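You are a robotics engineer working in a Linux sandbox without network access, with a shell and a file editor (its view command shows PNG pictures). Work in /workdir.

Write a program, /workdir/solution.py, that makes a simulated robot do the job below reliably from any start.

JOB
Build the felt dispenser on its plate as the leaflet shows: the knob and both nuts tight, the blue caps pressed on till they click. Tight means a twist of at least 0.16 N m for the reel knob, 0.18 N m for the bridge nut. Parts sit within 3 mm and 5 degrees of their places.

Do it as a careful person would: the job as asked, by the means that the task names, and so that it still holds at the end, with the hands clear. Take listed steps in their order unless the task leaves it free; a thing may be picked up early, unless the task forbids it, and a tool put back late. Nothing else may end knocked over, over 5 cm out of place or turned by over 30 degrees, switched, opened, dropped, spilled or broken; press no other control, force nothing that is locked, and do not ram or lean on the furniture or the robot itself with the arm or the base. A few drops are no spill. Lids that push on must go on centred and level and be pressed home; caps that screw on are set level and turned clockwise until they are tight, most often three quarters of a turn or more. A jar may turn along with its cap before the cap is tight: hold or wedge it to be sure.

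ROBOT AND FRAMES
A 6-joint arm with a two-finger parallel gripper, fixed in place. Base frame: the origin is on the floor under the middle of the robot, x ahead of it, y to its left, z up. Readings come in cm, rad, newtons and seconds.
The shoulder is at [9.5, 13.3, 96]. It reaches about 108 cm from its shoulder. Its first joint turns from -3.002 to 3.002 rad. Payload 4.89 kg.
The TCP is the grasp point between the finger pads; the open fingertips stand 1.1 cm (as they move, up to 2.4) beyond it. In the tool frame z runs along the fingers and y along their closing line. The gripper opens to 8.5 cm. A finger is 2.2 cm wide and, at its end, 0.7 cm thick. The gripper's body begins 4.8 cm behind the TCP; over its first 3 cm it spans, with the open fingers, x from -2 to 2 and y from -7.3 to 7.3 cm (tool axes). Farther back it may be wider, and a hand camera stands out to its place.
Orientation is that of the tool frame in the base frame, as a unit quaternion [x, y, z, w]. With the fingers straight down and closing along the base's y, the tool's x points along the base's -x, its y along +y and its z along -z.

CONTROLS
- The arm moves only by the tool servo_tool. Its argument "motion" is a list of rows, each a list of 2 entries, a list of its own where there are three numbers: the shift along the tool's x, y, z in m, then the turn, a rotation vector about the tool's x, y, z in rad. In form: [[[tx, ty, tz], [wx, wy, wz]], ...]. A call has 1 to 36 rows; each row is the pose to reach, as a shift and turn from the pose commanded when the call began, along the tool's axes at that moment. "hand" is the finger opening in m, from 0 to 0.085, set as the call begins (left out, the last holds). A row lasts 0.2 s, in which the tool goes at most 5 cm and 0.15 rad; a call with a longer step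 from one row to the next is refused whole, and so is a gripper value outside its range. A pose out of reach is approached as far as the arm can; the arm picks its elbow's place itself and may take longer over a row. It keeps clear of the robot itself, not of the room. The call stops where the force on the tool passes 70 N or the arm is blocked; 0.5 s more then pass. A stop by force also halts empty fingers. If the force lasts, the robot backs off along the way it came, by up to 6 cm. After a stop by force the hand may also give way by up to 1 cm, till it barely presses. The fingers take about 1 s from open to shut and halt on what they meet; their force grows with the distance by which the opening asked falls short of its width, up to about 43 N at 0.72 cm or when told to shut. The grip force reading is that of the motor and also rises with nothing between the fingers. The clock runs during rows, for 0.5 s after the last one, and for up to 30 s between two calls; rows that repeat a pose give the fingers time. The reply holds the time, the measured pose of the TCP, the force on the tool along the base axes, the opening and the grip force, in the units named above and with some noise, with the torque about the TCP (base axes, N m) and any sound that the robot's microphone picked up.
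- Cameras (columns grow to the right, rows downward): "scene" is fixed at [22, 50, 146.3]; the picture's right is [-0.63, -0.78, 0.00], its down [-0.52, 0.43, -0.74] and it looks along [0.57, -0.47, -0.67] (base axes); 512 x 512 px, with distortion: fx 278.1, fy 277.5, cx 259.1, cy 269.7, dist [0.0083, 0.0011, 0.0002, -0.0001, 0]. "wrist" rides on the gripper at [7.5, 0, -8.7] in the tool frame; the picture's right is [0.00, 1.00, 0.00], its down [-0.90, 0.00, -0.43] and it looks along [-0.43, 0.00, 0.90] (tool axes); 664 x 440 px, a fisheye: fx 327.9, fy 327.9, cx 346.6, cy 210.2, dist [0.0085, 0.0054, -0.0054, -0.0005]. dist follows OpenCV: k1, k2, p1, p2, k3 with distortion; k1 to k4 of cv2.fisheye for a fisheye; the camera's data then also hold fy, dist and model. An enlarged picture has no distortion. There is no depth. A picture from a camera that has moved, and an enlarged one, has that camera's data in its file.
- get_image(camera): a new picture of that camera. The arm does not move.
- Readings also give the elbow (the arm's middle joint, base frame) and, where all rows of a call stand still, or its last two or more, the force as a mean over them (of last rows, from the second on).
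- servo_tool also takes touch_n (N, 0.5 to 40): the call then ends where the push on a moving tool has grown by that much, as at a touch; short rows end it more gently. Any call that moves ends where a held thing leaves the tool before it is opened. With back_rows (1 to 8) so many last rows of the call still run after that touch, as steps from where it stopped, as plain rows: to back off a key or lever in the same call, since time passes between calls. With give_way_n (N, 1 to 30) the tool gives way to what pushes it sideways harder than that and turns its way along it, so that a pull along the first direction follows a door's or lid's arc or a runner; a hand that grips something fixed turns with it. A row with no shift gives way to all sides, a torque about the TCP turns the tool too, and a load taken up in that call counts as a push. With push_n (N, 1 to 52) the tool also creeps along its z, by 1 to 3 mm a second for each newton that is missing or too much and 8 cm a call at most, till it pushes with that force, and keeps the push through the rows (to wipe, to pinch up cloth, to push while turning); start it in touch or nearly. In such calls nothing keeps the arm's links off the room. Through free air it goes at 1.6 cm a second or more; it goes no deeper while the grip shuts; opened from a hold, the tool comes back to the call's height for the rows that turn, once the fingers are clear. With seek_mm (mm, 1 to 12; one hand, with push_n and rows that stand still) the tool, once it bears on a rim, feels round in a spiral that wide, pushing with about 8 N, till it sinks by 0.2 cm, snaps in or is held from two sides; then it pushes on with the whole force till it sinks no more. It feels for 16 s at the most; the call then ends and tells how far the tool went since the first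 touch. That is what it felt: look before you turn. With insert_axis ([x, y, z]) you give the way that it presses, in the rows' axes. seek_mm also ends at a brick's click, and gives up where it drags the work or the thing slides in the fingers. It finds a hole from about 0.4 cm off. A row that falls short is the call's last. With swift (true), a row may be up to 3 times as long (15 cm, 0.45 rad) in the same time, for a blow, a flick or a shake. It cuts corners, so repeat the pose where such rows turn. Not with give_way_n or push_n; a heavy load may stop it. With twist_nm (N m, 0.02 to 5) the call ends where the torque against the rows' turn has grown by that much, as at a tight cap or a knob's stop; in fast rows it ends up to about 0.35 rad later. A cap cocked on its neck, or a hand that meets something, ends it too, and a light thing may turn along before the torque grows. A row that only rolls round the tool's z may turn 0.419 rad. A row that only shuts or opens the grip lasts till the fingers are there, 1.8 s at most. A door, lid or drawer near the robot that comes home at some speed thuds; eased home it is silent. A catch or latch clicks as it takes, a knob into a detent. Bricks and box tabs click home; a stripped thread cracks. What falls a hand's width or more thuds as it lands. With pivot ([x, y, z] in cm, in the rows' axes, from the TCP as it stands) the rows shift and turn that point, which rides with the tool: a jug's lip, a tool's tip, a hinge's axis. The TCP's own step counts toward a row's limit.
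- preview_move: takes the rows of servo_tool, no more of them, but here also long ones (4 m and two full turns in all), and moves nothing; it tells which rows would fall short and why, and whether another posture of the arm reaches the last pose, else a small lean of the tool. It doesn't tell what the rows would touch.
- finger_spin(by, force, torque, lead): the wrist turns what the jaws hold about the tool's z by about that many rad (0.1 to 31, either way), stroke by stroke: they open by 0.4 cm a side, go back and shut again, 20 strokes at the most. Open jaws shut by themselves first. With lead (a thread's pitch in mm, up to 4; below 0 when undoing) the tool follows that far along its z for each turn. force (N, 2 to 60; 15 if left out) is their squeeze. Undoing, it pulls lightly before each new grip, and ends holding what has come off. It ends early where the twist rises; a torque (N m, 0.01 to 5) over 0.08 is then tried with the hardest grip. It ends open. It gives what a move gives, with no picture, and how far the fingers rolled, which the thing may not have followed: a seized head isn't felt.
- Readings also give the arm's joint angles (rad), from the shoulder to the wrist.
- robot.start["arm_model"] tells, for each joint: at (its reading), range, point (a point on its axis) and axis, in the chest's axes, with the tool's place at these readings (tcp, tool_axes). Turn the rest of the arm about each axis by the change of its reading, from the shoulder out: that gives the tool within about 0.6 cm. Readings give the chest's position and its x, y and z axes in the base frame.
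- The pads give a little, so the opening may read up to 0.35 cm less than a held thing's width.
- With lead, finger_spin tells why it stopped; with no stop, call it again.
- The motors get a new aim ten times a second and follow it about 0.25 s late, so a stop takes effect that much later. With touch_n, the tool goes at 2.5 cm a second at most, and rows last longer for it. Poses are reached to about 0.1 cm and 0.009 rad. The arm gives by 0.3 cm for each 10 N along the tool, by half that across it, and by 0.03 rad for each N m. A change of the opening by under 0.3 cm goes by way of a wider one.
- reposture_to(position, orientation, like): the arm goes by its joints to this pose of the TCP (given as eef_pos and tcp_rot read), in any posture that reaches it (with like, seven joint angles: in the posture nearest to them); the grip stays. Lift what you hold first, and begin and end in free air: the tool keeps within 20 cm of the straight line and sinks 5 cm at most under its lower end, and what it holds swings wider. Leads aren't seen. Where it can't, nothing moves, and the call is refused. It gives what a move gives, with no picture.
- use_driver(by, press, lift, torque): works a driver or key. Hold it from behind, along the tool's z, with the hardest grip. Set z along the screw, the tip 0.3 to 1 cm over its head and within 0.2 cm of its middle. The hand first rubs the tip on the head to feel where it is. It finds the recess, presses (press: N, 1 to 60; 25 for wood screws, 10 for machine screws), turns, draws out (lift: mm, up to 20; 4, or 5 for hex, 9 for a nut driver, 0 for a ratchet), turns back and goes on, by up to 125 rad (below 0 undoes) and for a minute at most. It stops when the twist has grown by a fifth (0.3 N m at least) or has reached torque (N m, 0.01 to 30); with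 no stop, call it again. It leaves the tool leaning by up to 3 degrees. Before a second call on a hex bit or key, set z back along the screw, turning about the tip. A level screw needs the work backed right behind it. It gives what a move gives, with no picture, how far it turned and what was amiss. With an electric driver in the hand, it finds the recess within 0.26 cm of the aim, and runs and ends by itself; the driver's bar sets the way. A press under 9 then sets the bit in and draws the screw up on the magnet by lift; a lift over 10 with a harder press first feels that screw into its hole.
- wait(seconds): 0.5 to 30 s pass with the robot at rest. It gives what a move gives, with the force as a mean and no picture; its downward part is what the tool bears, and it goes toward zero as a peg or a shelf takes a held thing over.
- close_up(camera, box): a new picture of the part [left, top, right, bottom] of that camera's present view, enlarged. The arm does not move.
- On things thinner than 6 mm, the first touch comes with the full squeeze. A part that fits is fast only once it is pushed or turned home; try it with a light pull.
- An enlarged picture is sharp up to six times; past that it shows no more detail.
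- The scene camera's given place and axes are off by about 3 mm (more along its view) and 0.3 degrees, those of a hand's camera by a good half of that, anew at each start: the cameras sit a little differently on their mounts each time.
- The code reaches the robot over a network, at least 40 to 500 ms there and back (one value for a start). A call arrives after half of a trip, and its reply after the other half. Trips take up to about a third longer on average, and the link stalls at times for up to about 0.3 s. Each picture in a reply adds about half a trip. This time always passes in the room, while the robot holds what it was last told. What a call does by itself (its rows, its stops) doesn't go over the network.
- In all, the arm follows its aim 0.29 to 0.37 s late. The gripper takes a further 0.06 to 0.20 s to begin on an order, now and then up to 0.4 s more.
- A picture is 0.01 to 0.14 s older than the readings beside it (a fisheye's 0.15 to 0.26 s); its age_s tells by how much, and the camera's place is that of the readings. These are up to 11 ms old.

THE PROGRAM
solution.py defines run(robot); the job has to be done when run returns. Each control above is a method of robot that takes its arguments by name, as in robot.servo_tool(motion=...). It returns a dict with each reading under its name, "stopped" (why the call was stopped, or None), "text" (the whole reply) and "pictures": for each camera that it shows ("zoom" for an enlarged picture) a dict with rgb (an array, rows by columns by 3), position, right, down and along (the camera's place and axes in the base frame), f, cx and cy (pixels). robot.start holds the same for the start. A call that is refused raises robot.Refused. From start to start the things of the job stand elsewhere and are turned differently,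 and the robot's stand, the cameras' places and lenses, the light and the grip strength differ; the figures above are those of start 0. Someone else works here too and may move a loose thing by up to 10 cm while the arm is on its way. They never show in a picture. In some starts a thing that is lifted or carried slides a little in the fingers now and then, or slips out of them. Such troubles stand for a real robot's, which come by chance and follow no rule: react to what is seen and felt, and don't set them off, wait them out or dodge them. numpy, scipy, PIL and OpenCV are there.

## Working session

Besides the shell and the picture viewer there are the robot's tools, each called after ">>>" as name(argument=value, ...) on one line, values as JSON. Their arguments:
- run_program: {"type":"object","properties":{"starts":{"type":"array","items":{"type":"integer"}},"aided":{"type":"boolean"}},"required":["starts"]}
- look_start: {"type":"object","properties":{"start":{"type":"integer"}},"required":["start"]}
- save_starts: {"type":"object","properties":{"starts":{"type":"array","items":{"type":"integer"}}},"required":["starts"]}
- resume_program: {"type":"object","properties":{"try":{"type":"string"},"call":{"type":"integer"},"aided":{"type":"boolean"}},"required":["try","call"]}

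Start 0 reads:
time: 0.0
eef_pos: [54.63, 1.1, 108.4]
tcp_rot: [0.0, 1.0, 0.0, 0.0]
wrist_force: [0.0, 0.3, -0.5]
ft_torque: [0.04, 0.02, 0.01]
opening: 8.52
gripper_force: 0.0
joint angles: [-0.257, -0.047, 0.0, 1.768, 1.721, 1.571, -0.257]
elbow: [4.07, 1.05, 138.48]
chest position: [0.01, -0.0, 96.0]
chest axes: [[1.0, 0.0004, 0.0], [-0.0004, 1.0, 0.0], [0.0, 0.0, 1.0]]
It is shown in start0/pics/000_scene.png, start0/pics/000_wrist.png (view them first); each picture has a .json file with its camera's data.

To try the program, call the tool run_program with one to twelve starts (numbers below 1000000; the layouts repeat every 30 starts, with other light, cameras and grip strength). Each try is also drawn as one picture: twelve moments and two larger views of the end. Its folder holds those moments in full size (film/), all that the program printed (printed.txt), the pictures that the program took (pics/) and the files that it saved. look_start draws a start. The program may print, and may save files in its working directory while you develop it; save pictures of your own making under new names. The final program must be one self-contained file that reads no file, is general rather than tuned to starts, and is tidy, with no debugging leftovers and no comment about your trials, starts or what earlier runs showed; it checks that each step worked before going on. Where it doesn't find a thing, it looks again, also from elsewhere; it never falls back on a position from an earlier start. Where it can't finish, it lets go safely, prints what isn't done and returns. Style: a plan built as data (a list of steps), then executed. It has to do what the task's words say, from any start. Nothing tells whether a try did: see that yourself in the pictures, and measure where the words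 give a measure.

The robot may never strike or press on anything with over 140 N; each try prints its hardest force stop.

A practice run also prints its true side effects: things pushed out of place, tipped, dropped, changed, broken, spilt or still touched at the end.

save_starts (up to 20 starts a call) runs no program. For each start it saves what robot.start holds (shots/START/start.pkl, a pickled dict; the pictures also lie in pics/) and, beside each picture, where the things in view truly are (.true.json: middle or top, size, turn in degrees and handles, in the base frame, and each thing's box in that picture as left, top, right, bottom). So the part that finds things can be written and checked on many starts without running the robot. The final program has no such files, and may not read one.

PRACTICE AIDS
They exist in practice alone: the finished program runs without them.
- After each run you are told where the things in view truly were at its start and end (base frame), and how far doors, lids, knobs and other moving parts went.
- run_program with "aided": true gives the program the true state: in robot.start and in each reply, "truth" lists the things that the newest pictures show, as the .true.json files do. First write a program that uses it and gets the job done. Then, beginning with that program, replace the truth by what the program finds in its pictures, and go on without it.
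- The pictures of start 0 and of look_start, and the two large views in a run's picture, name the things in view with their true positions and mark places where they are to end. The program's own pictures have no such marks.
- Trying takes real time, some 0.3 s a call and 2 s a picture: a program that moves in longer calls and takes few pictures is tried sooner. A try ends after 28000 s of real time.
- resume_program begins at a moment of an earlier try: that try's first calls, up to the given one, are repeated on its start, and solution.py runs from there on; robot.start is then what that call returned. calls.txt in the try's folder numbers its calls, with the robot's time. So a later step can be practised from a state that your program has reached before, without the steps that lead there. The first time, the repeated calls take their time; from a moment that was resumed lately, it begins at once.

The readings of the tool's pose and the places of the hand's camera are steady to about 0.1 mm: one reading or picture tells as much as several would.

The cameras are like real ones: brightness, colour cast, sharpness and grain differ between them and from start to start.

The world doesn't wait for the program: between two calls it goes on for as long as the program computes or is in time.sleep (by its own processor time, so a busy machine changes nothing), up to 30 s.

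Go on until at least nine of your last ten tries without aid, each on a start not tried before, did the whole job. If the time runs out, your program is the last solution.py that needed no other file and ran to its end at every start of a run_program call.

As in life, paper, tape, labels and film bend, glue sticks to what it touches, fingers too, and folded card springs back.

```bash
cd /workdir; ls -laR . | head -50; cat start0/pics/*.json
```

```text
.:
total 16
drwxr-xr-x  4 agent agent 4096 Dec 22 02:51 .
drwxr-xr-x 22 root  root  4096 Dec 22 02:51 ..
drwxr-xr-x  2 agent agent 4096 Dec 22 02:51 pics
drwxr-xr-x  3 agent agent 4096 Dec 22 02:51 start0

./pics:
total 8
drwxr-xr-x 2 agent agent 4096 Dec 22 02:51 .
drwxr-xr-x 4 agent agent 4096 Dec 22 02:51 ..

./start0:
total 12
drwxr-xr-x 3 agent agent 4096 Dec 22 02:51 .
drwxr-xr-x 4 agent agent 4096 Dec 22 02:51 ..
drwxr-xr-x 2 agent agent 4096 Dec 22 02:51 pics

./start0/pics:
total 680
drwxr-xr-x 2 agent agent   4096 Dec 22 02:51 .
drwxr-xr-x 3 agent agent   4096 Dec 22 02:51 ..
-rw-r--r-- 1 agent agent    272 Jan  1  1970 000_scene.json
-rw-r--r-- 1 agent agent 326794 Jan  1  1970 000_scene.png
-rw-r--r-- 1 agent agent    271 Jan  1  1970 000_wrist.json
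-rw-r--r-- 1 agent agent 349882 Jan  1  1970 000_wrist.png
{"position": [22.0, 50.0, 146.3], "right": [-0.6319, -0.7751, 0.0], "down": [-0.5229, 0.4263, -0.7382], "along": [0.5721, -0.4664, -0.6746], "f": 278.1, "cx": 259.1, "cy": 269.7, "fy": 277.5, "dist": [0.0083, 0.0011, 0.0002, -0.0001, 0], "model": "radial", "age_s": 0.036}{"position": [47.15, 1.18, 117.06], "right": [-0.0014, 1.0, -0.0013], "down": [0.9024, 0.0018, 0.4308], "along": [0.4308, -0.0005, -0.9024], "f": 327.9, "cx": 346.6, "cy": 210.2, "fy": 327.9, "dist": [0.0085, 0.0054, -0.0054, -0.0005], "model": "fisheye", "age_s": 0.219}
```

View /workdir/start0/pics/000_scene.png

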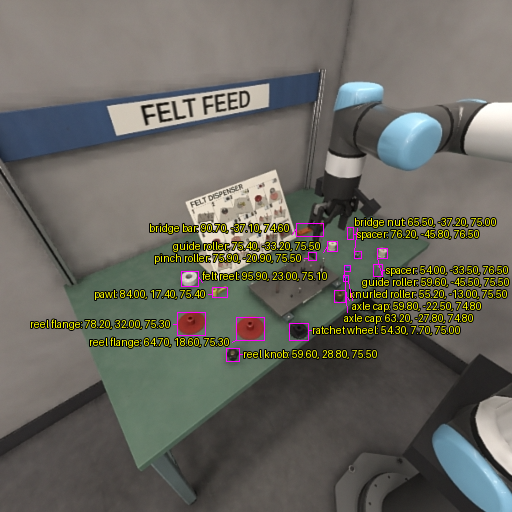

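View /workdir/start0/pics/000_wrist.png

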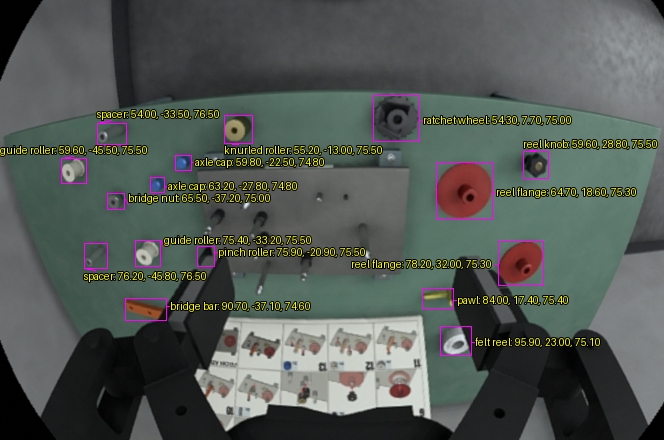

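>>> save_starts(starts=[0,1,2,3,4,5,6,7,8,9,10,11,12,13,14,15,16,17,18,19])

```text
shots/0: start.pkl, pics/000_scene.true.json, pics/000_wrist.true.json
shots/1: start.pkl, pics/000_scene.true.json, pics/000_wrist.true.json
shots/2: start.pkl, pics/000_scene.true.json, pics/000_wrist.true.json
shots/3: start.pkl, pics/000_scene.true.json, pics/000_wrist.true.json
shots/4: start.pkl, pics/000_scene.true.json, pics/000_wrist.true.json
shots/5: start.pkl, pics/000_scene.true.json, pics/000_wrist.true.json
shots/6: start.pkl, pics/000_scene.true.json, pics/000_wrist.true.json
shots/7: start.pkl, pics/000_scene.true.json, pics/000_wrist.true.json
shots/8: start.pkl, pics/000_scene.true.json, pics/000_wrist.true.json
shots/9: start.pkl, pics/000_scene.true.json, pics/000_wrist.true.json
shots/10: start.pkl, pics/000_scene.true.json, pics/000_wrist.true.json
shots/11: start.pkl, pics/000_scene.true.json, pics/000_wrist.true.json
shots/12: start.pkl, pics/000_scene.true.json, pics/000_wrist.true.json
shots/13: start.pkl, pics/000_scene.true.json, pics/000_wrist.true.json
shots/14: start.pkl, pics/000_scene.true.json, pics/000_wrist.true.json
shots/15: start.pkl, pics/000_scene.true.json, pics/000_wrist.true.json
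shots/16: start.pkl, pics/000_scene.true.json, pics/000_wrist.true.json
shots/17: start.pkl, pics/000_scene.true.json, pics/000_wrist.true.json
shots/18: start.pkl, pics/000_scene.true.json, pics/000_wrist.true.json
shots/19: start.pkl, pics/000_scene.true.json, pics/000_wrist.true.json
```

```bash
cd /workdir; nproc; free -g; python3 -V; python3 -c "import cv2,numpy,scipy,PIL;print(cv2.__version__,numpy.__version__,scipy.__version__,PIL.__version__)"; pip list 2>/dev/null | head -60
```

```text
2
               total        used        free      shared  buff/cache   available
Mem:               3           0           3           0           0           3
Swap:              0           0           0
Python 3.13.15
4.12.0 2.3.5 1.16.1 12.3.0
```

```bash
cd /workdir; ls -R shots/0; cat shots/0/pics/000_wrist.true.json; echo; python3 -c "
import pickle
s=pickle.load(open('shots/0/start.pkl','rb'))
for k,v in s.items():
    if k=='pictures':
        for c,p in v.items(): print(c,{a:(b if a!='rgb' else b.shape) for a,b in p.items()})
    else: print(k,':',v)
"
```

```text
shots/0:
pics
start.pkl

shots/0/pics:
000_scene.json
000_scene.png
000_scene.true.json
000_wrist.json
000_wrist.png
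000_wrist.true.json
{"time_s": 0.0, "things": [{"name": "ratchet wheel", "centre": [54.3, 7.7, 75.0], "size": [5.8, 5.8, 2.0], "yaw": 51.0, "tilt": 0, "foot_top_z": [74.0, 76.0], "box": [373, 95, 419, 141]}, {"name": "pawl", "centre": [84.0, 17.4, 75.4], "size": [6.0, 1.8, 2.8], "yaw": -86.0, "tilt": 0, "foot_top_z": [74.0, 76.8], "box": [422, 288, 453, 308]}, {"name": "reel flange", "centre": [64.7, 18.6, 75.3], "size": [8.8, 8.8, 2.6], "yaw": 172.0, "tilt": 0, "foot_top_z": [74.0, 76.6], "box": [436, 162, 492, 219]}, {"name": "reel flange", "centre": [78.2, 32.0, 75.3], "size": [8.8, 8.8, 2.6], "yaw": 152.0, "tilt": 0, "foot_top_z": [74.0, 76.6], "box": [498, 241, 543, 285]}, {"name": "felt reel", "centre": [95.9, 23.0, 75.1], "size": [5.8, 5.8, 2.2], "yaw": -4.0, "tilt": 0, "foot_top_z": [74.0, 76.2], "box": [440, 326, 471, 355]}, {"name": "guide roller", "centre": [75.4, -33.2, 75.5], "size": [3.0, 3.0, 3.0], "yaw": 12.0, "tilt": 0, "foot_top_z": [74.0, 77.0], "box": [135, 240, 160, 266]}, {"name": "spacer", "centre": [76.2, -45.8, 76.5], "size": [1.8, 1.8, 5.0], "yaw": -89.0, "tilt": 0, "foot_top_z": [74.0, 79.0], "box": [84, 243, 107, 268]}, {"name": "guide roller", "centre": [59.6, -45.5, 75.5], "size": [3.0, 3.0, 3.0], "yaw": 12.0, "tilt": 0, "foot_top_z": [74.0, 77.0], "box": [61, 158, 86, 183]}, {"name": "spacer", "centre": [54.0, -33.5, 76.5], "size": [1.8, 1.8, 5.0], "yaw": 145.0, "tilt": 0, "foot_top_z": [74.0, 79.0], "box": [97, 123, 126, 144]}, {"name": "knurled roller", "centre": [55.2, -13.0, 75.5], "size": [3.0, 3.0, 3.0], "yaw": 165.0, "tilt": 0, "foot_top_z": [74.0, 77.0], "box": [224, 115, 252, 143]}, {"name": "pinch roller", "centre": [75.9, -20.9, 75.5], "size": [3.0, 3.0, 3.0], "yaw": 124.0, "tilt": 1, "foot_top_z": [74.0, 77.0], "box": [197, 246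, 214, 266]}, {"name": "bridge bar", "centre": [90.7, -37.1, 74.6], "size": [2.4, 15.2, 1.2], "yaw": 172.0, "tilt": 0, "foot_top_z": [74.0, 75.2], "box": [125, 298, 166, 320]}, {"name": "reel knob", "centre": [59.6, 28.8, 75.5], "size": [3.5, 3.2, 2.9], "yaw": -120.0, "tilt": 0, "foot_top_z": [74.0, 76.9], "box": [523, 151, 548, 178]}, {"name": "axle cap", "centre": [59.8, -22.5, 74.8], "size": [1.8, 1.8, 1.7], "yaw": 178.0, "tilt": 0, "foot_top_z": [74.0, 75.7], "box": [175, 155, 191, 170]}, {"name": "bridge nut", "centre": [65.5, -37.2, 75.0], "size": [2.6, 2.6, 2.0], "yaw": 178.0, "tilt": 0, "foot_top_z": [74.0, 76.0], "box": [107, 193, 124, 209]}, {"name": "axle cap", "centre": [63.2, -27.8, 74.8], "size": [1.8, 1.8, 1.7], "yaw": -34.0, "tilt": 0, "foot_top_z": [74.0, 75.7], "box": [150, 177, 164, 192]}]}
stopped : None
text : time: 0.0
eef_pos: [54.63, 1.1, 108.4]
tcp_rot: [0.0, 1.0, 0.0, 0.0]
wrist_force: [0.0, 0.3, -0.5]
ft_torque: [0.04, 0.02, 0.01]
opening: 8.52
gripper_force: 0.0
joint angles: [-0.257, -0.047, 0.0, 1.768, 1.721, 1.571, -0.257]
elbow: [4.07, 1.05, 138.48]
chest position: [0.01, -0.0, 96.0]
chest axes: [[1.0, 0.0004, 0.0], [-0.0004, 1.0, 0.0], [0.0, 0.0, 1.0]]
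time : 0.0
eef_pos : [54.63, 1.1, 108.4]
tcp_rot : [0.0, 1.0, 0.0, 0.0]
wrist_force : [0.0, 0.3, -0.5]
ft_torque : [0.04, 0.02, 0.01]
opening : 8.52
gripper_force : 0.0
joint angles : [-0.257, -0.047, 0.0, 1.768, 1.721, 1.571, -0.257]
elbow : [4.07, 1.05, 138.48]
chest position : [0.01, -0.0, 96.0]
chest axes : [[1.0, 0.0004, 0.0], [-0.0004, 1.0, 0.0], [0.0, 0.0, 1.0]]
scene {'position': array([ 22. ,  50. , 146.3]), 'right': array([-0.6319, -0.7751,  0.    ]), 'down': array([-0.5229,  0.4263, -0.7382]), 'along': array([ 0.5721, -0.4664, -0.6746]), 'f': 278.1, 'cx': 259.1, 'cy': 269.7, 'fy': 277.5, 'dist': array([ 0.0083,  0.0011,  0.0002, -0.0001,  0.    ]), 'model': 'radial', 'age_s': 0.036, 'rgb': (512, 512, 3)}
wrist {'position': array([ 47.15,   1.18, 117.06]), 'right': array([-0.0014,  1.    , -0.0013]), 'down': array([0.9024, 0.0018, 0.4308]), 'along': array([ 4.308e-01, -5.000e-04, -9.024e-01]), 'f': 327.9, 'cx': 346.6, 'cy': 210.2, 'fy': 327.9, 'dist': array([ 0.0085,  0.0054, -0.0054, -0.0005]), 'model': 'fisheye', 'age_s': 0.219, 'rgb': (440, 664, 3)}
arm_model : {'at': [-0.25709, -0.04747, 0.0, 1.76802, 1.72124, 1.57045, -0.25726], 'range': [[-2.96706, 2.96706], [-1.65806, 1.95477], [0.0, 0.0], [0.03491, 2.86234], [-1.15192, 4.76475], [-2.96706, 2.96706], [-3.05433, 3.05433]], 'point': [[6.0, 0.0, 0.0], [9.51, 13.35, 0.0], [9.51, 13.35, 0.0], [4.23, 1.19, 42.45], [41.72, -8.67, 36.6], [44.95, 3.61, 36.6], [54.62, 1.07, 26.6]], 'axis': [[0.0, 0.0, 1.0], [0.2543, 0.9671, 0.0], [0.0, 0.0, 0.0], [0.2543, 0.9671, 0.0], [-0.2543, -0.9671, 0.0], [-0.9671, 0.2543, -0.0006], [0.0006, 0.0001, -1.0]], 'slides': [False, False, False, False, False, False, False], 'tcp': [54.63, 1.08, 12.4], 'tool_axes': [[-1.0, -0.0002, -0.0006], [-0.0002, 1.0, 0.0001], [0.0006, 0.0001, -1.0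]]}
```

>>> save_starts(starts=[20,21,22,23,24,25,26,27,28,29])

```text
shots/20: start.pkl, pics/000_scene.true.json, pics/000_wrist.true.json
shots/21: start.pkl, pics/000_scene.true.json, pics/000_wrist.true.json
shots/22: start.pkl, pics/000_scene.true.json, pics/000_wrist.true.json
shots/23: start.pkl, pics/000_scene.true.json, pics/000_wrist.true.json
shots/24: start.pkl, pics/000_scene.true.json, pics/000_wrist.true.json
shots/25: start.pkl, pics/000_scene.true.json, pics/000_wrist.true.json
shots/26: start.pkl, pics/000_scene.true.json, pics/000_wrist.true.json
shots/27: start.pkl, pics/000_scene.true.json, pics/000_wrist.true.json
shots/28: start.pkl, pics/000_scene.true.json, pics/000_wrist.true.json
shots/29: start.pkl, pics/000_scene.true.json, pics/000_wrist.true.json
```

```bash
cd /workdir; cat > solution.py <<'E'
import numpy as np
def run(robot):
    print(robot.start.keys())
    r=robot.close_up(camera="scene", box=[175,160,310,295])
    print(r["text"]); print({k:v for k,v in r["pictures"]["zoom"].items() if k!="rgb"}, r["pictures"]["zoom"]["rgb"].shape)
    r=robot.close_up(camera="scene", box=[240,240,350,330])
    r=robot.close_up(camera="wrist", box=[180,130,420,310])
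    r=robot.servo_tool(motion=[[[-0.04*i,0,0],[0,0,0]] for i in range(1,7)])
    print(r["text"]); print(r.keys(), r["pictures"].keys())
    r=robot.get_image(camera="wrist")
    print(r["text"])
E
python3 - <<'E'
from PIL import Image
ims=[Image.open(f'/workdir/shots/{i}/pics/000_wrist.png').resize((498,330)) for i in range(12)]
W=Image.new('RGB',(498*3,330*4))
for i,m in enumerate(ims): W.paste(m,((i%3)*498,(i//3)*330))
W.save('/workdir/pics/w12.png')
E
```

```text
(no output)
```

>>> run_program(starts=[0], aided=true)

```text
start 0: the program ran to its end; ended at 3 s after 5 calls; force stops 0; side effects: none; picture: runs/003_start0/film.png
truly, at the start (base frame, cm): ratchet wheel middle [54.3, 7.7, 75.0], turned 51.0 degrees; pawl middle [84.0, 17.4, 75.4], turned -86.0 degrees; reel flange middle [64.7, 18.6, 75.3], turned 172.0 degrees; reel flange middle [78.2, 32.0, 75.3], turned 152.0 degrees; felt reel middle [95.9, 23.0, 75.1], turned -4.0 degrees; guide roller middle [75.4, -33.2, 75.5], turned 12.0 degrees; spacer middle [76.2, -45.8, 76.5], turned -89.0 degrees; guide roller middle [59.6, -45.5, 75.5], turned 12.0 degrees; spacer middle [54.0, -33.5, 76.5], turned 145.0 degrees; knurled roller middle [55.2, -13.0, 75.5], turned 165.0 degrees; pinch roller middle [75.9, -20.9, 75.5], turned 124.0 degrees; bridge bar middle [90.7, -37.1, 74.6], turned 172.0 degrees; reel knob middle [59.6, 28.8, 75.5], turned -120.0 degrees; axle cap middle [59.8, -22.5, 74.8], turned 178.0 degrees; bridge nut middle [65.5, -37.2, 75.0], turned 178.0 degrees; axle cap middle [63.2, -27.8, 74.8], turned -34.0 degrees
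truly, at the end (base frame, cm): ratchet wheel middle [54.3, 7.7, 75.0], turned 51.0 degrees; pawl middle [84.0, 17.4, 75.4], turned -86.0 degrees; reel flange middle [64.7, 18.6, 75.3], turned 172.0 degrees; reel flange middle [78.2, 32.0, 75.3], turned 152.0 degrees; felt reel middle [95.9, 23.0, 75.1], turned -4.0 degrees; guide roller middle [75.4, -33.2, 75.5], turned 12.0 degrees; spacer middle [76.2, -45.8, 76.5], turned -89.0 degrees; guide roller middle [59.6, -45.5, 75.5], turned 12.0 degrees; spacer middle [54.0, -33.5, 76.5], turned 145.0 degrees; knurled roller middle [55.2, -13.0, 75.5], turned 165.0 degrees; pinch roller middle [75.9, -20.9, 75.5], turned 124.0 degrees; bridge bar middle [90.7, -37.1, 74.6], turned 172.0 degrees; reel knob middle [59.6, 28.8, 75.5], turned -120.0 degrees; axle cap middle [59.8, -22.5, 74.8], turned 178.0 degrees; bridge nut middle [65.5, -37.2, 75.0], turned 178.0 degrees; axle cap middle [63.2, -27.8, 74.8], turned -34.0 degrees
dict_keys(['stopped', 'text', 'time', 'eef_pos', 'tcp_rot', 'wrist_force', 'ft_torque', 'opening', 'gripper_force', 'joint angles', 'elbow', 'chest position', 'chest axes', 'truth', 'pictures', 'arm_model'])
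3.79 times; it has an f, cx and cy of its own
{'position': array([ 22. ,  50. , 146.3]), 'right': array([-0.6319, -0.7751,  0.    ]), 'down': array([-0.5229,  0.4263, -0.7382]), 'along': array([ 0.5721, -0.4664, -0.6746]), 'f': 1053.2, 'cx': 318.8, 'cy': 415.9, 'age_s': 0.026} (512, 512, 3)
time: 2.6
eef_pos: [78.7, 1.13, 108.22]
tcp_rot: [0.0, 1.0, 0.0, -0.001]
wrist_force: [0.5, 1.1, 0.1]
ft_torque: [0.02, 0.02, -0.01]
opening: 8.52
gripper_force: 0.0
joint angles: [-0.169, 0.552, 0.0, 1.012, 1.562, 1.571, -0.171]
elbow: [27.66, -3.35, 131.96]
joints allow a turn about the tool's z of: [3.142, -2.793]
chest position: [0.02, -0.0, 96.0]
chest axes: [[1.0, 0.0, -0.0001], [0.0, 1.0, 0.0], [0.0001, 0.0, 1.0]]
dict_keys(['stopped', 'text', 'time', 'eef_pos', 'tcp_rot', 'wrist_force', 'ft_torque', 'opening', 'gripper_force', 'joint angles', 'elbow', "joints allow a turn about the tool's z of", 'chest position', 'chest axes', 'truth', 'pictures']) dict_keys([])
taken
```

View /workdir/pics/w12.png

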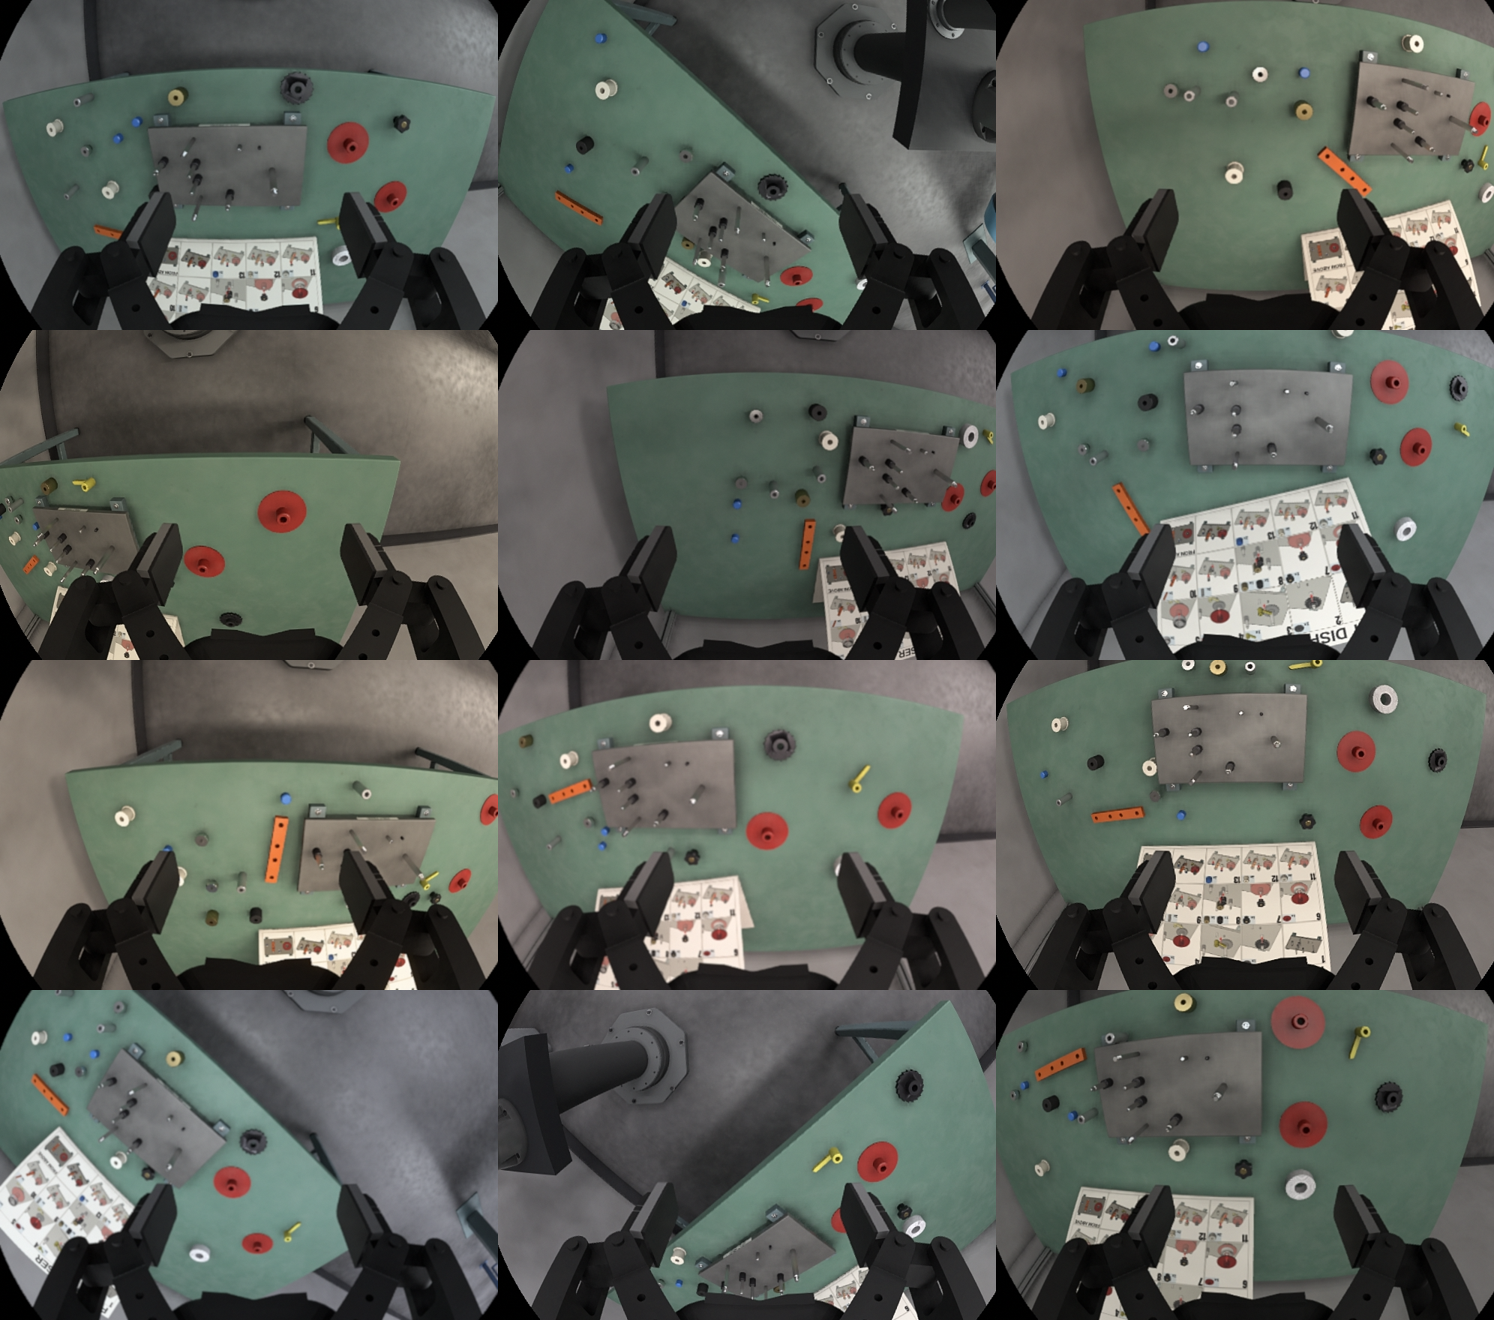

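```bash
cd /workdir; ls -R runs/003_start0; cat runs/003_start0/calls.txt
```

```text
runs/003_start0:
calls.txt
film
film.png
pics
printed.txt
solution.py

runs/003_start0/film:
00_0s.png
01_0s.png
02_0s.png
03_0s.png
04_0s.png
05_0s.png
06_3s.png
07_3s.png
08_3s.png
09_3s.png
10_3s.png
11_3s.png

runs/003_start0/pics:
000_scene.json
000_scene.png
000_wrist.json
000_wrist.png
001_zoom.json
001_zoom.png
002_zoom.json
002_zoom.png
003_zoom.json
003_zoom.png
005_wrist.json
005_wrist.png
1 0.1 s close_up
2 0.3 s close_up
3 0.5 s close_up
4 2.6 s servo_tool
5 2.8 s get_image
```

View /workdir/runs/003_start0/pics/001_zoom.png

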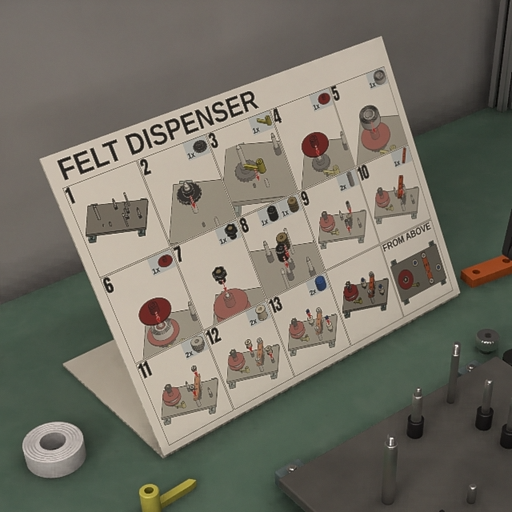

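View /workdir/runs/003_start0/pics/003_zoom.png

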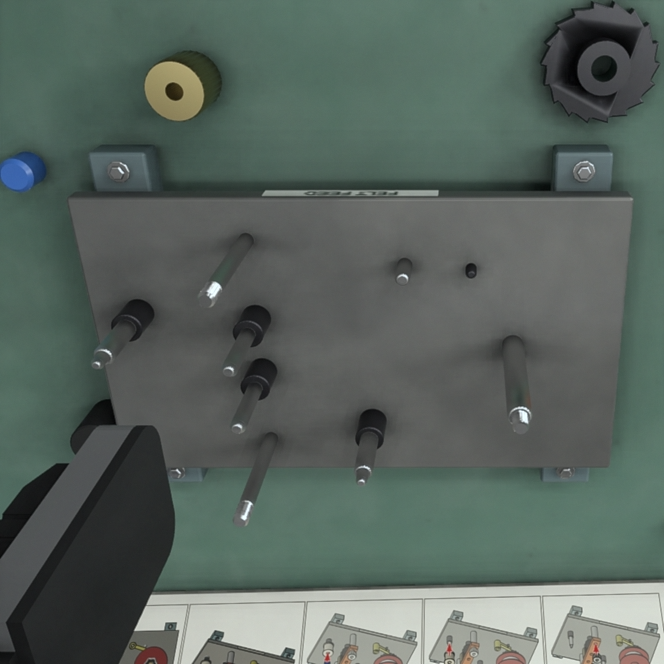

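View /workdir/runs/003_start0/film.png

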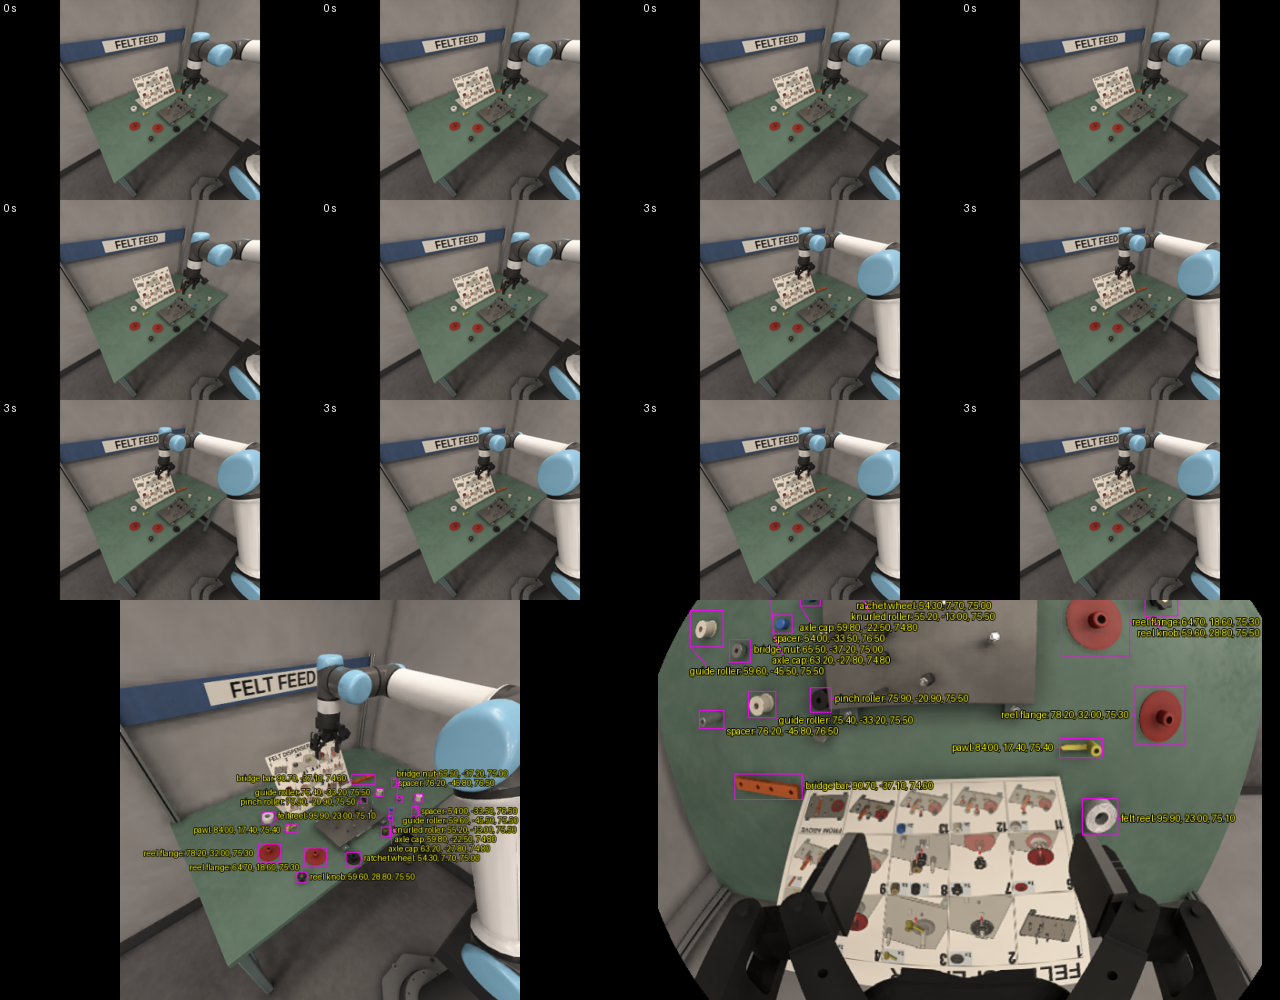

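```bash
cd /workdir; mkdir -p dev; cat > dev/base.py <<'E'
import numpy as np, cv2, pickle
from scipy.spatial.transform import Rotation as Rot
DOWN=Rot.from_quat([0,1,0,0])
def down(yaw=0,pitch=0):
    return Rot.from_euler('z',yaw)*Rot.from_euler('y',-pitch)*DOWN
class Arm:
    def __init__(s,robot):
        s.r=robot; s.last=robot.start; s.upd(robot.start)
    def upd(s,r):
        s.last=r; s.p=np.array(r['eef_pos'],float); s.R=Rot.from_quat(r['tcp_rot']); return r
    def rows(s,p,R,step=4.5,turn=0.14):
        d=s.R.inv().apply(np.array(p,float)-s.p); w=(s.R.inv()*R).as_rotvec()
        n=max(1,int(np.ceil(max(np.linalg.norm(d)/step,np.linalg.norm(w)/turn))))
        return [[list(d*i/n/100),list(w*i/n)] for i in range(1,n+1)]
    def go(s,p,R=None,step=4.5,hold=0,**k):
        R=s.R if R is None else R
        rows=s.rows(p,R,step)
        rows+= [rows[-1]]*hold
        return s.upd(s.r.servo_tool(motion=rows,**k))
def project(pic,P):
    d=np.atleast_2d(P)-pic['position']
    x=d@pic['right'];y=d@pic['down'];z=d@pic['along']
    m=pic.get('model')
    if m=='fisheye':
        r=np.hypot(x,y)+1e-12; th=np.arctan2(r,z); k=pic['dist']
        td=th*(1+k[0]*th**2+k[1]*th**4+k[2]*th**6+k[3]*th**8)
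        u=x/r*td; v=y/r*td
    else:
        u=x/z; v=y/z
        if m=='radial':
            k=pic['dist']; r2=u*u+v*v; g=1+k[0]*r2+k[1]*r2**2+k[4]*r2**3
            u,v=u*g+2*k[2]*u*v+k[3]*(r2+2*u*u), v*g+k[2]*(r2+2*v*v)+2*k[3]*u*v
    return np.c_[u*pic['f']+pic['cx'],v*pic.get('fy',pic['f'])+pic['cy']]
E
cat > dev/mk.sh <<'E'
#!/bin/bash
cat /workdir/dev/base.py "$@" > /workdir/solution.py
E
chmod +x dev/mk.sh
cat > dev/t1.py <<'E'
def run(robot):
    a=Arm(robot)
    a.go([80,-5,104],down(0,0.55),hold=2)
    r=robot.get_image(camera='wrist')
    a.go([84,-5,97],down(0,0.65),hold=2)
    r=robot.get_image(camera='wrist')
E
dev/mk.sh dev/t1.py
```

```text
(no output)
```

>>> run_program(starts=[0], aided=true)

```text
start 0: the program ran to its end; ended at 4 s after 4 calls; force stops 0; side effects: none; picture: runs/004_start0/film.png
truly, at the start (base frame, cm): ratchet wheel middle [54.3, 7.7, 75.0], turned 51.0 degrees; pawl middle [84.0, 17.4, 75.4], turned -86.0 degrees; reel flange middle [64.7, 18.6, 75.3], turned 172.0 degrees; reel flange middle [78.2, 32.0, 75.3], turned 152.0 degrees; felt reel middle [95.9, 23.0, 75.1], turned -4.0 degrees; guide roller middle [75.4, -33.2, 75.5], turned 12.0 degrees; spacer middle [76.2, -45.8, 76.5], turned -89.0 degrees; guide roller middle [59.6, -45.5, 75.5], turned 12.0 degrees; spacer middle [54.0, -33.5, 76.5], turned 145.0 degrees; knurled roller middle [55.2, -13.0, 75.5], turned 165.0 degrees; pinch roller middle [75.9, -20.9, 75.5], turned 124.0 degrees; bridge bar middle [90.7, -37.1, 74.6], turned 172.0 degrees; reel knob middle [59.6, 28.8, 75.5], turned -120.0 degrees; axle cap middle [59.8, -22.5, 74.8], turned 178.0 degrees; bridge nut middle [65.5, -37.2, 75.0], turned 178.0 degrees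; axle cap middle [63.2, -27.8, 74.8], turned -34.0 degrees
truly, at the end (base frame, cm): ratchet wheel middle [54.3, 7.7, 75.0], turned 51.0 degrees; pawl middle [84.0, 17.4, 75.4], turned -86.0 degrees; reel flange middle [64.7, 18.6, 75.3], turned 172.0 degrees; reel flange middle [78.2, 32.0, 75.3], turned 152.0 degrees; felt reel middle [95.9, 23.0, 75.1], turned -4.0 degrees; guide roller middle [75.4, -33.2, 75.5], turned 12.0 degrees; spacer middle [76.2, -45.8, 76.5], turned -89.0 degrees; guide roller middle [59.6, -45.5, 75.5], turned 12.0 degrees; spacer middle [54.0, -33.5, 76.5], turned 145.0 degrees; knurled roller middle [55.2, -13.0, 75.5], turned 165.0 degrees; pinch roller middle [75.9, -20.9, 75.5], turned 124.0 degrees; bridge bar middle [90.7, -37.1, 74.6], turned 172.0 degrees; reel knob middle [59.6, 28.8, 75.5], turned -120.0 degrees; axle cap middle [59.8, -22.5, 74.8], turned 178.0 degrees; bridge nut middle [65.5, -37.2, 75.0], turned 178.0 degrees; axle cap middle [63.2, -27.8, 74.8], turned -34.0 degrees
```

View /workdir/runs/004_start0/pics/002_wrist.png

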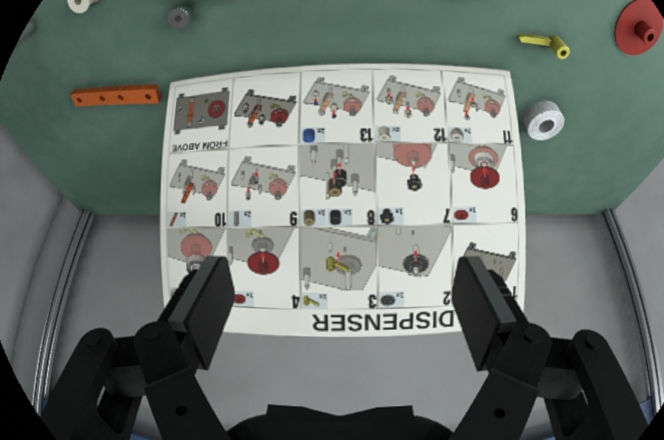

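View /workdir/runs/004_start0/pics/004_wrist.png

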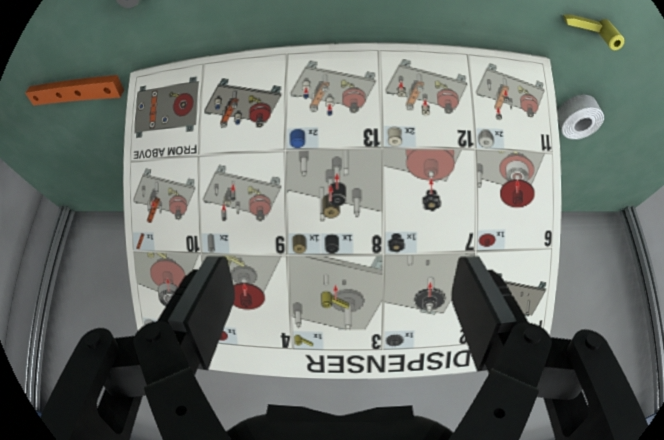

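```bash
cd /workdir; cat > dev/t1.py <<'E'
def run(robot):
    a=Arm(robot)
    a.go([80,-5,104],down(0,0.55),hold=2)
    a.go([84,-5,97],down(0,0.65),hold=2)
    for c in [(510,105),(425,100),(335,100),(245,105),(165,112),(515,200),(428,200),(335,200),(243,203),(162,205)]:
        robot.close_up(camera='wrist',box=[c[0]-55,c[1]-55,c[0]+55,c[1]+55])
    a.go([86,-5,106],down(0,0.85),hold=2)
    r=robot.get_image(camera='wrist')
    for c in [(500,185),(420,185),(335,185),(250,185),(170,185)]:
        robot.close_up(camera='wrist',box=[c[0]-60,c[1]-60,c[0]+60,c[1]+60])
E
dev/mk.sh dev/t1.py
```

```text
(no output)
```

>>> run_program(starts=[0])

```text
start 0: the program ran to its end; ended at 9 s after 19 calls; force stops 0; side effects: none; picture: runs/005_start0/film.png
truly, at the start (base frame, cm): ratchet wheel middle [54.3, 7.7, 75.0], turned 51.0 degrees; pawl middle [84.0, 17.4, 75.4], turned -86.0 degrees; reel flange middle [64.7, 18.6, 75.3], turned 172.0 degrees; reel flange middle [78.2, 32.0, 75.3], turned 152.0 degrees; felt reel middle [95.9, 23.0, 75.1], turned -4.0 degrees; guide roller middle [75.4, -33.2, 75.5], turned 12.0 degrees; spacer middle [76.2, -45.8, 76.5], turned -89.0 degrees; guide roller middle [59.6, -45.5, 75.5], turned 12.0 degrees; spacer middle [54.0, -33.5, 76.5], turned 145.0 degrees; knurled roller middle [55.2, -13.0, 75.5], turned 165.0 degrees; pinch roller middle [75.9, -20.9, 75.5], turned 124.0 degrees; bridge bar middle [90.7, -37.1, 74.6], turned 172.0 degrees; reel knob middle [59.6, 28.8, 75.5], turned -120.0 degrees; axle cap middle [59.8, -22.5, 74.8], turned 178.0 degrees; bridge nut middle [65.5, -37.2, 75.0], turned 178.0 degrees; axle cap middle [63.2, -27.8, 74.8], turned -34.0 degrees
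truly, at the end (base frame, cm): ratchet wheel middle [54.3, 7.7, 75.0], turned 51.0 degrees; pawl middle [84.0, 17.4, 75.4], turned -86.0 degrees; reel flange middle [64.7, 18.6, 75.3], turned 172.0 degrees; reel flange middle [78.2, 32.0, 75.3], turned 152.0 degrees; felt reel middle [95.9, 23.0, 75.1], turned -4.0 degrees; guide roller middle [75.4, -33.2, 75.5], turned 12.0 degrees; spacer middle [76.2, -45.8, 76.5], turned -89.0 degrees; guide roller middle [59.6, -45.5, 75.5], turned 12.0 degrees; spacer middle [54.0, -33.5, 76.5], turned 145.0 degrees; knurled roller middle [55.2, -13.0, 75.5], turned 165.0 degrees; pinch roller middle [75.9, -20.9, 75.5], turned 124.0 degrees; bridge bar middle [90.7, -37.1, 74.6], turned 172.0 degrees; reel knob middle [59.6, 28.8, 75.5], turned -120.0 degrees; axle cap middle [59.8, -22.5, 74.8], turned 178.0 degrees; bridge nut middle [65.5, -37.2, 75.0], turned 178.0 degrees; axle cap middle [63.2, -27.8, 74.8], turned -34.0 degrees
```

```bash
cd /workdir; cat > dev/mont.py <<'E'
import sys
from PIL import Image
# mont.py out cols size [rot] files...
out=sys.argv[1]; cols=int(sys.argv[2]); sz=int(sys.argv[3]); fs=sys.argv[4:]
rot=False
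if fs[0]=='rot': rot=True; fs=fs[1:]
ims=[Image.open(f).convert('RGB') for f in fs]
ims=[m.resize((sz,int(m.height*sz/m.width)),Image.LANCZOS) for m in ims]
if rot: ims=[m.rotate(180) for m in ims]
h=max(m.height for m in ims); rows=(len(ims)+cols-1)//cols
W=Image.new('RGB',(cols*sz,rows*h))
for i,m in enumerate(ims): W.paste(m,((i%cols)*sz,(i//cols)*h))
W.save(out)
E
cd runs/005_start0/pics; python3 /workdir/dev/mont.py /workdir/pics/l1.png 3 600 rot 015_zoom.png 016_zoom.png 017_zoom.png 018_zoom.png 019_zoom.png 008_zoom.png;  python3 /workdir/dev/mont.py /workdir/pics/l2.png 3 600 rot 009_zoom.png 010_zoom.png 011_zoom.png 012_zoom.png 003_zoom.png 004_zoom.png; python3 /workdir/dev/mont.py /workdir/pics/l3.png 3 664 rot 005_zoom.png 006_zoom.png 007_zoom.png
```

```text
Traceback (most recent call last):
  File "/workdir/dev/mont.py", line 7, in <module>
    ims=[Image.open(f).convert('RGB') for f in fs]
         ~~~~~~~~~~^^^
FileNotFoundError: [Errno 2] No such file or directory: '015_zoom.png'
```

View /workdir/pics/l1.png

```text
The path /workdir/pics/l1.png does not exist. Please provide a valid path.
```

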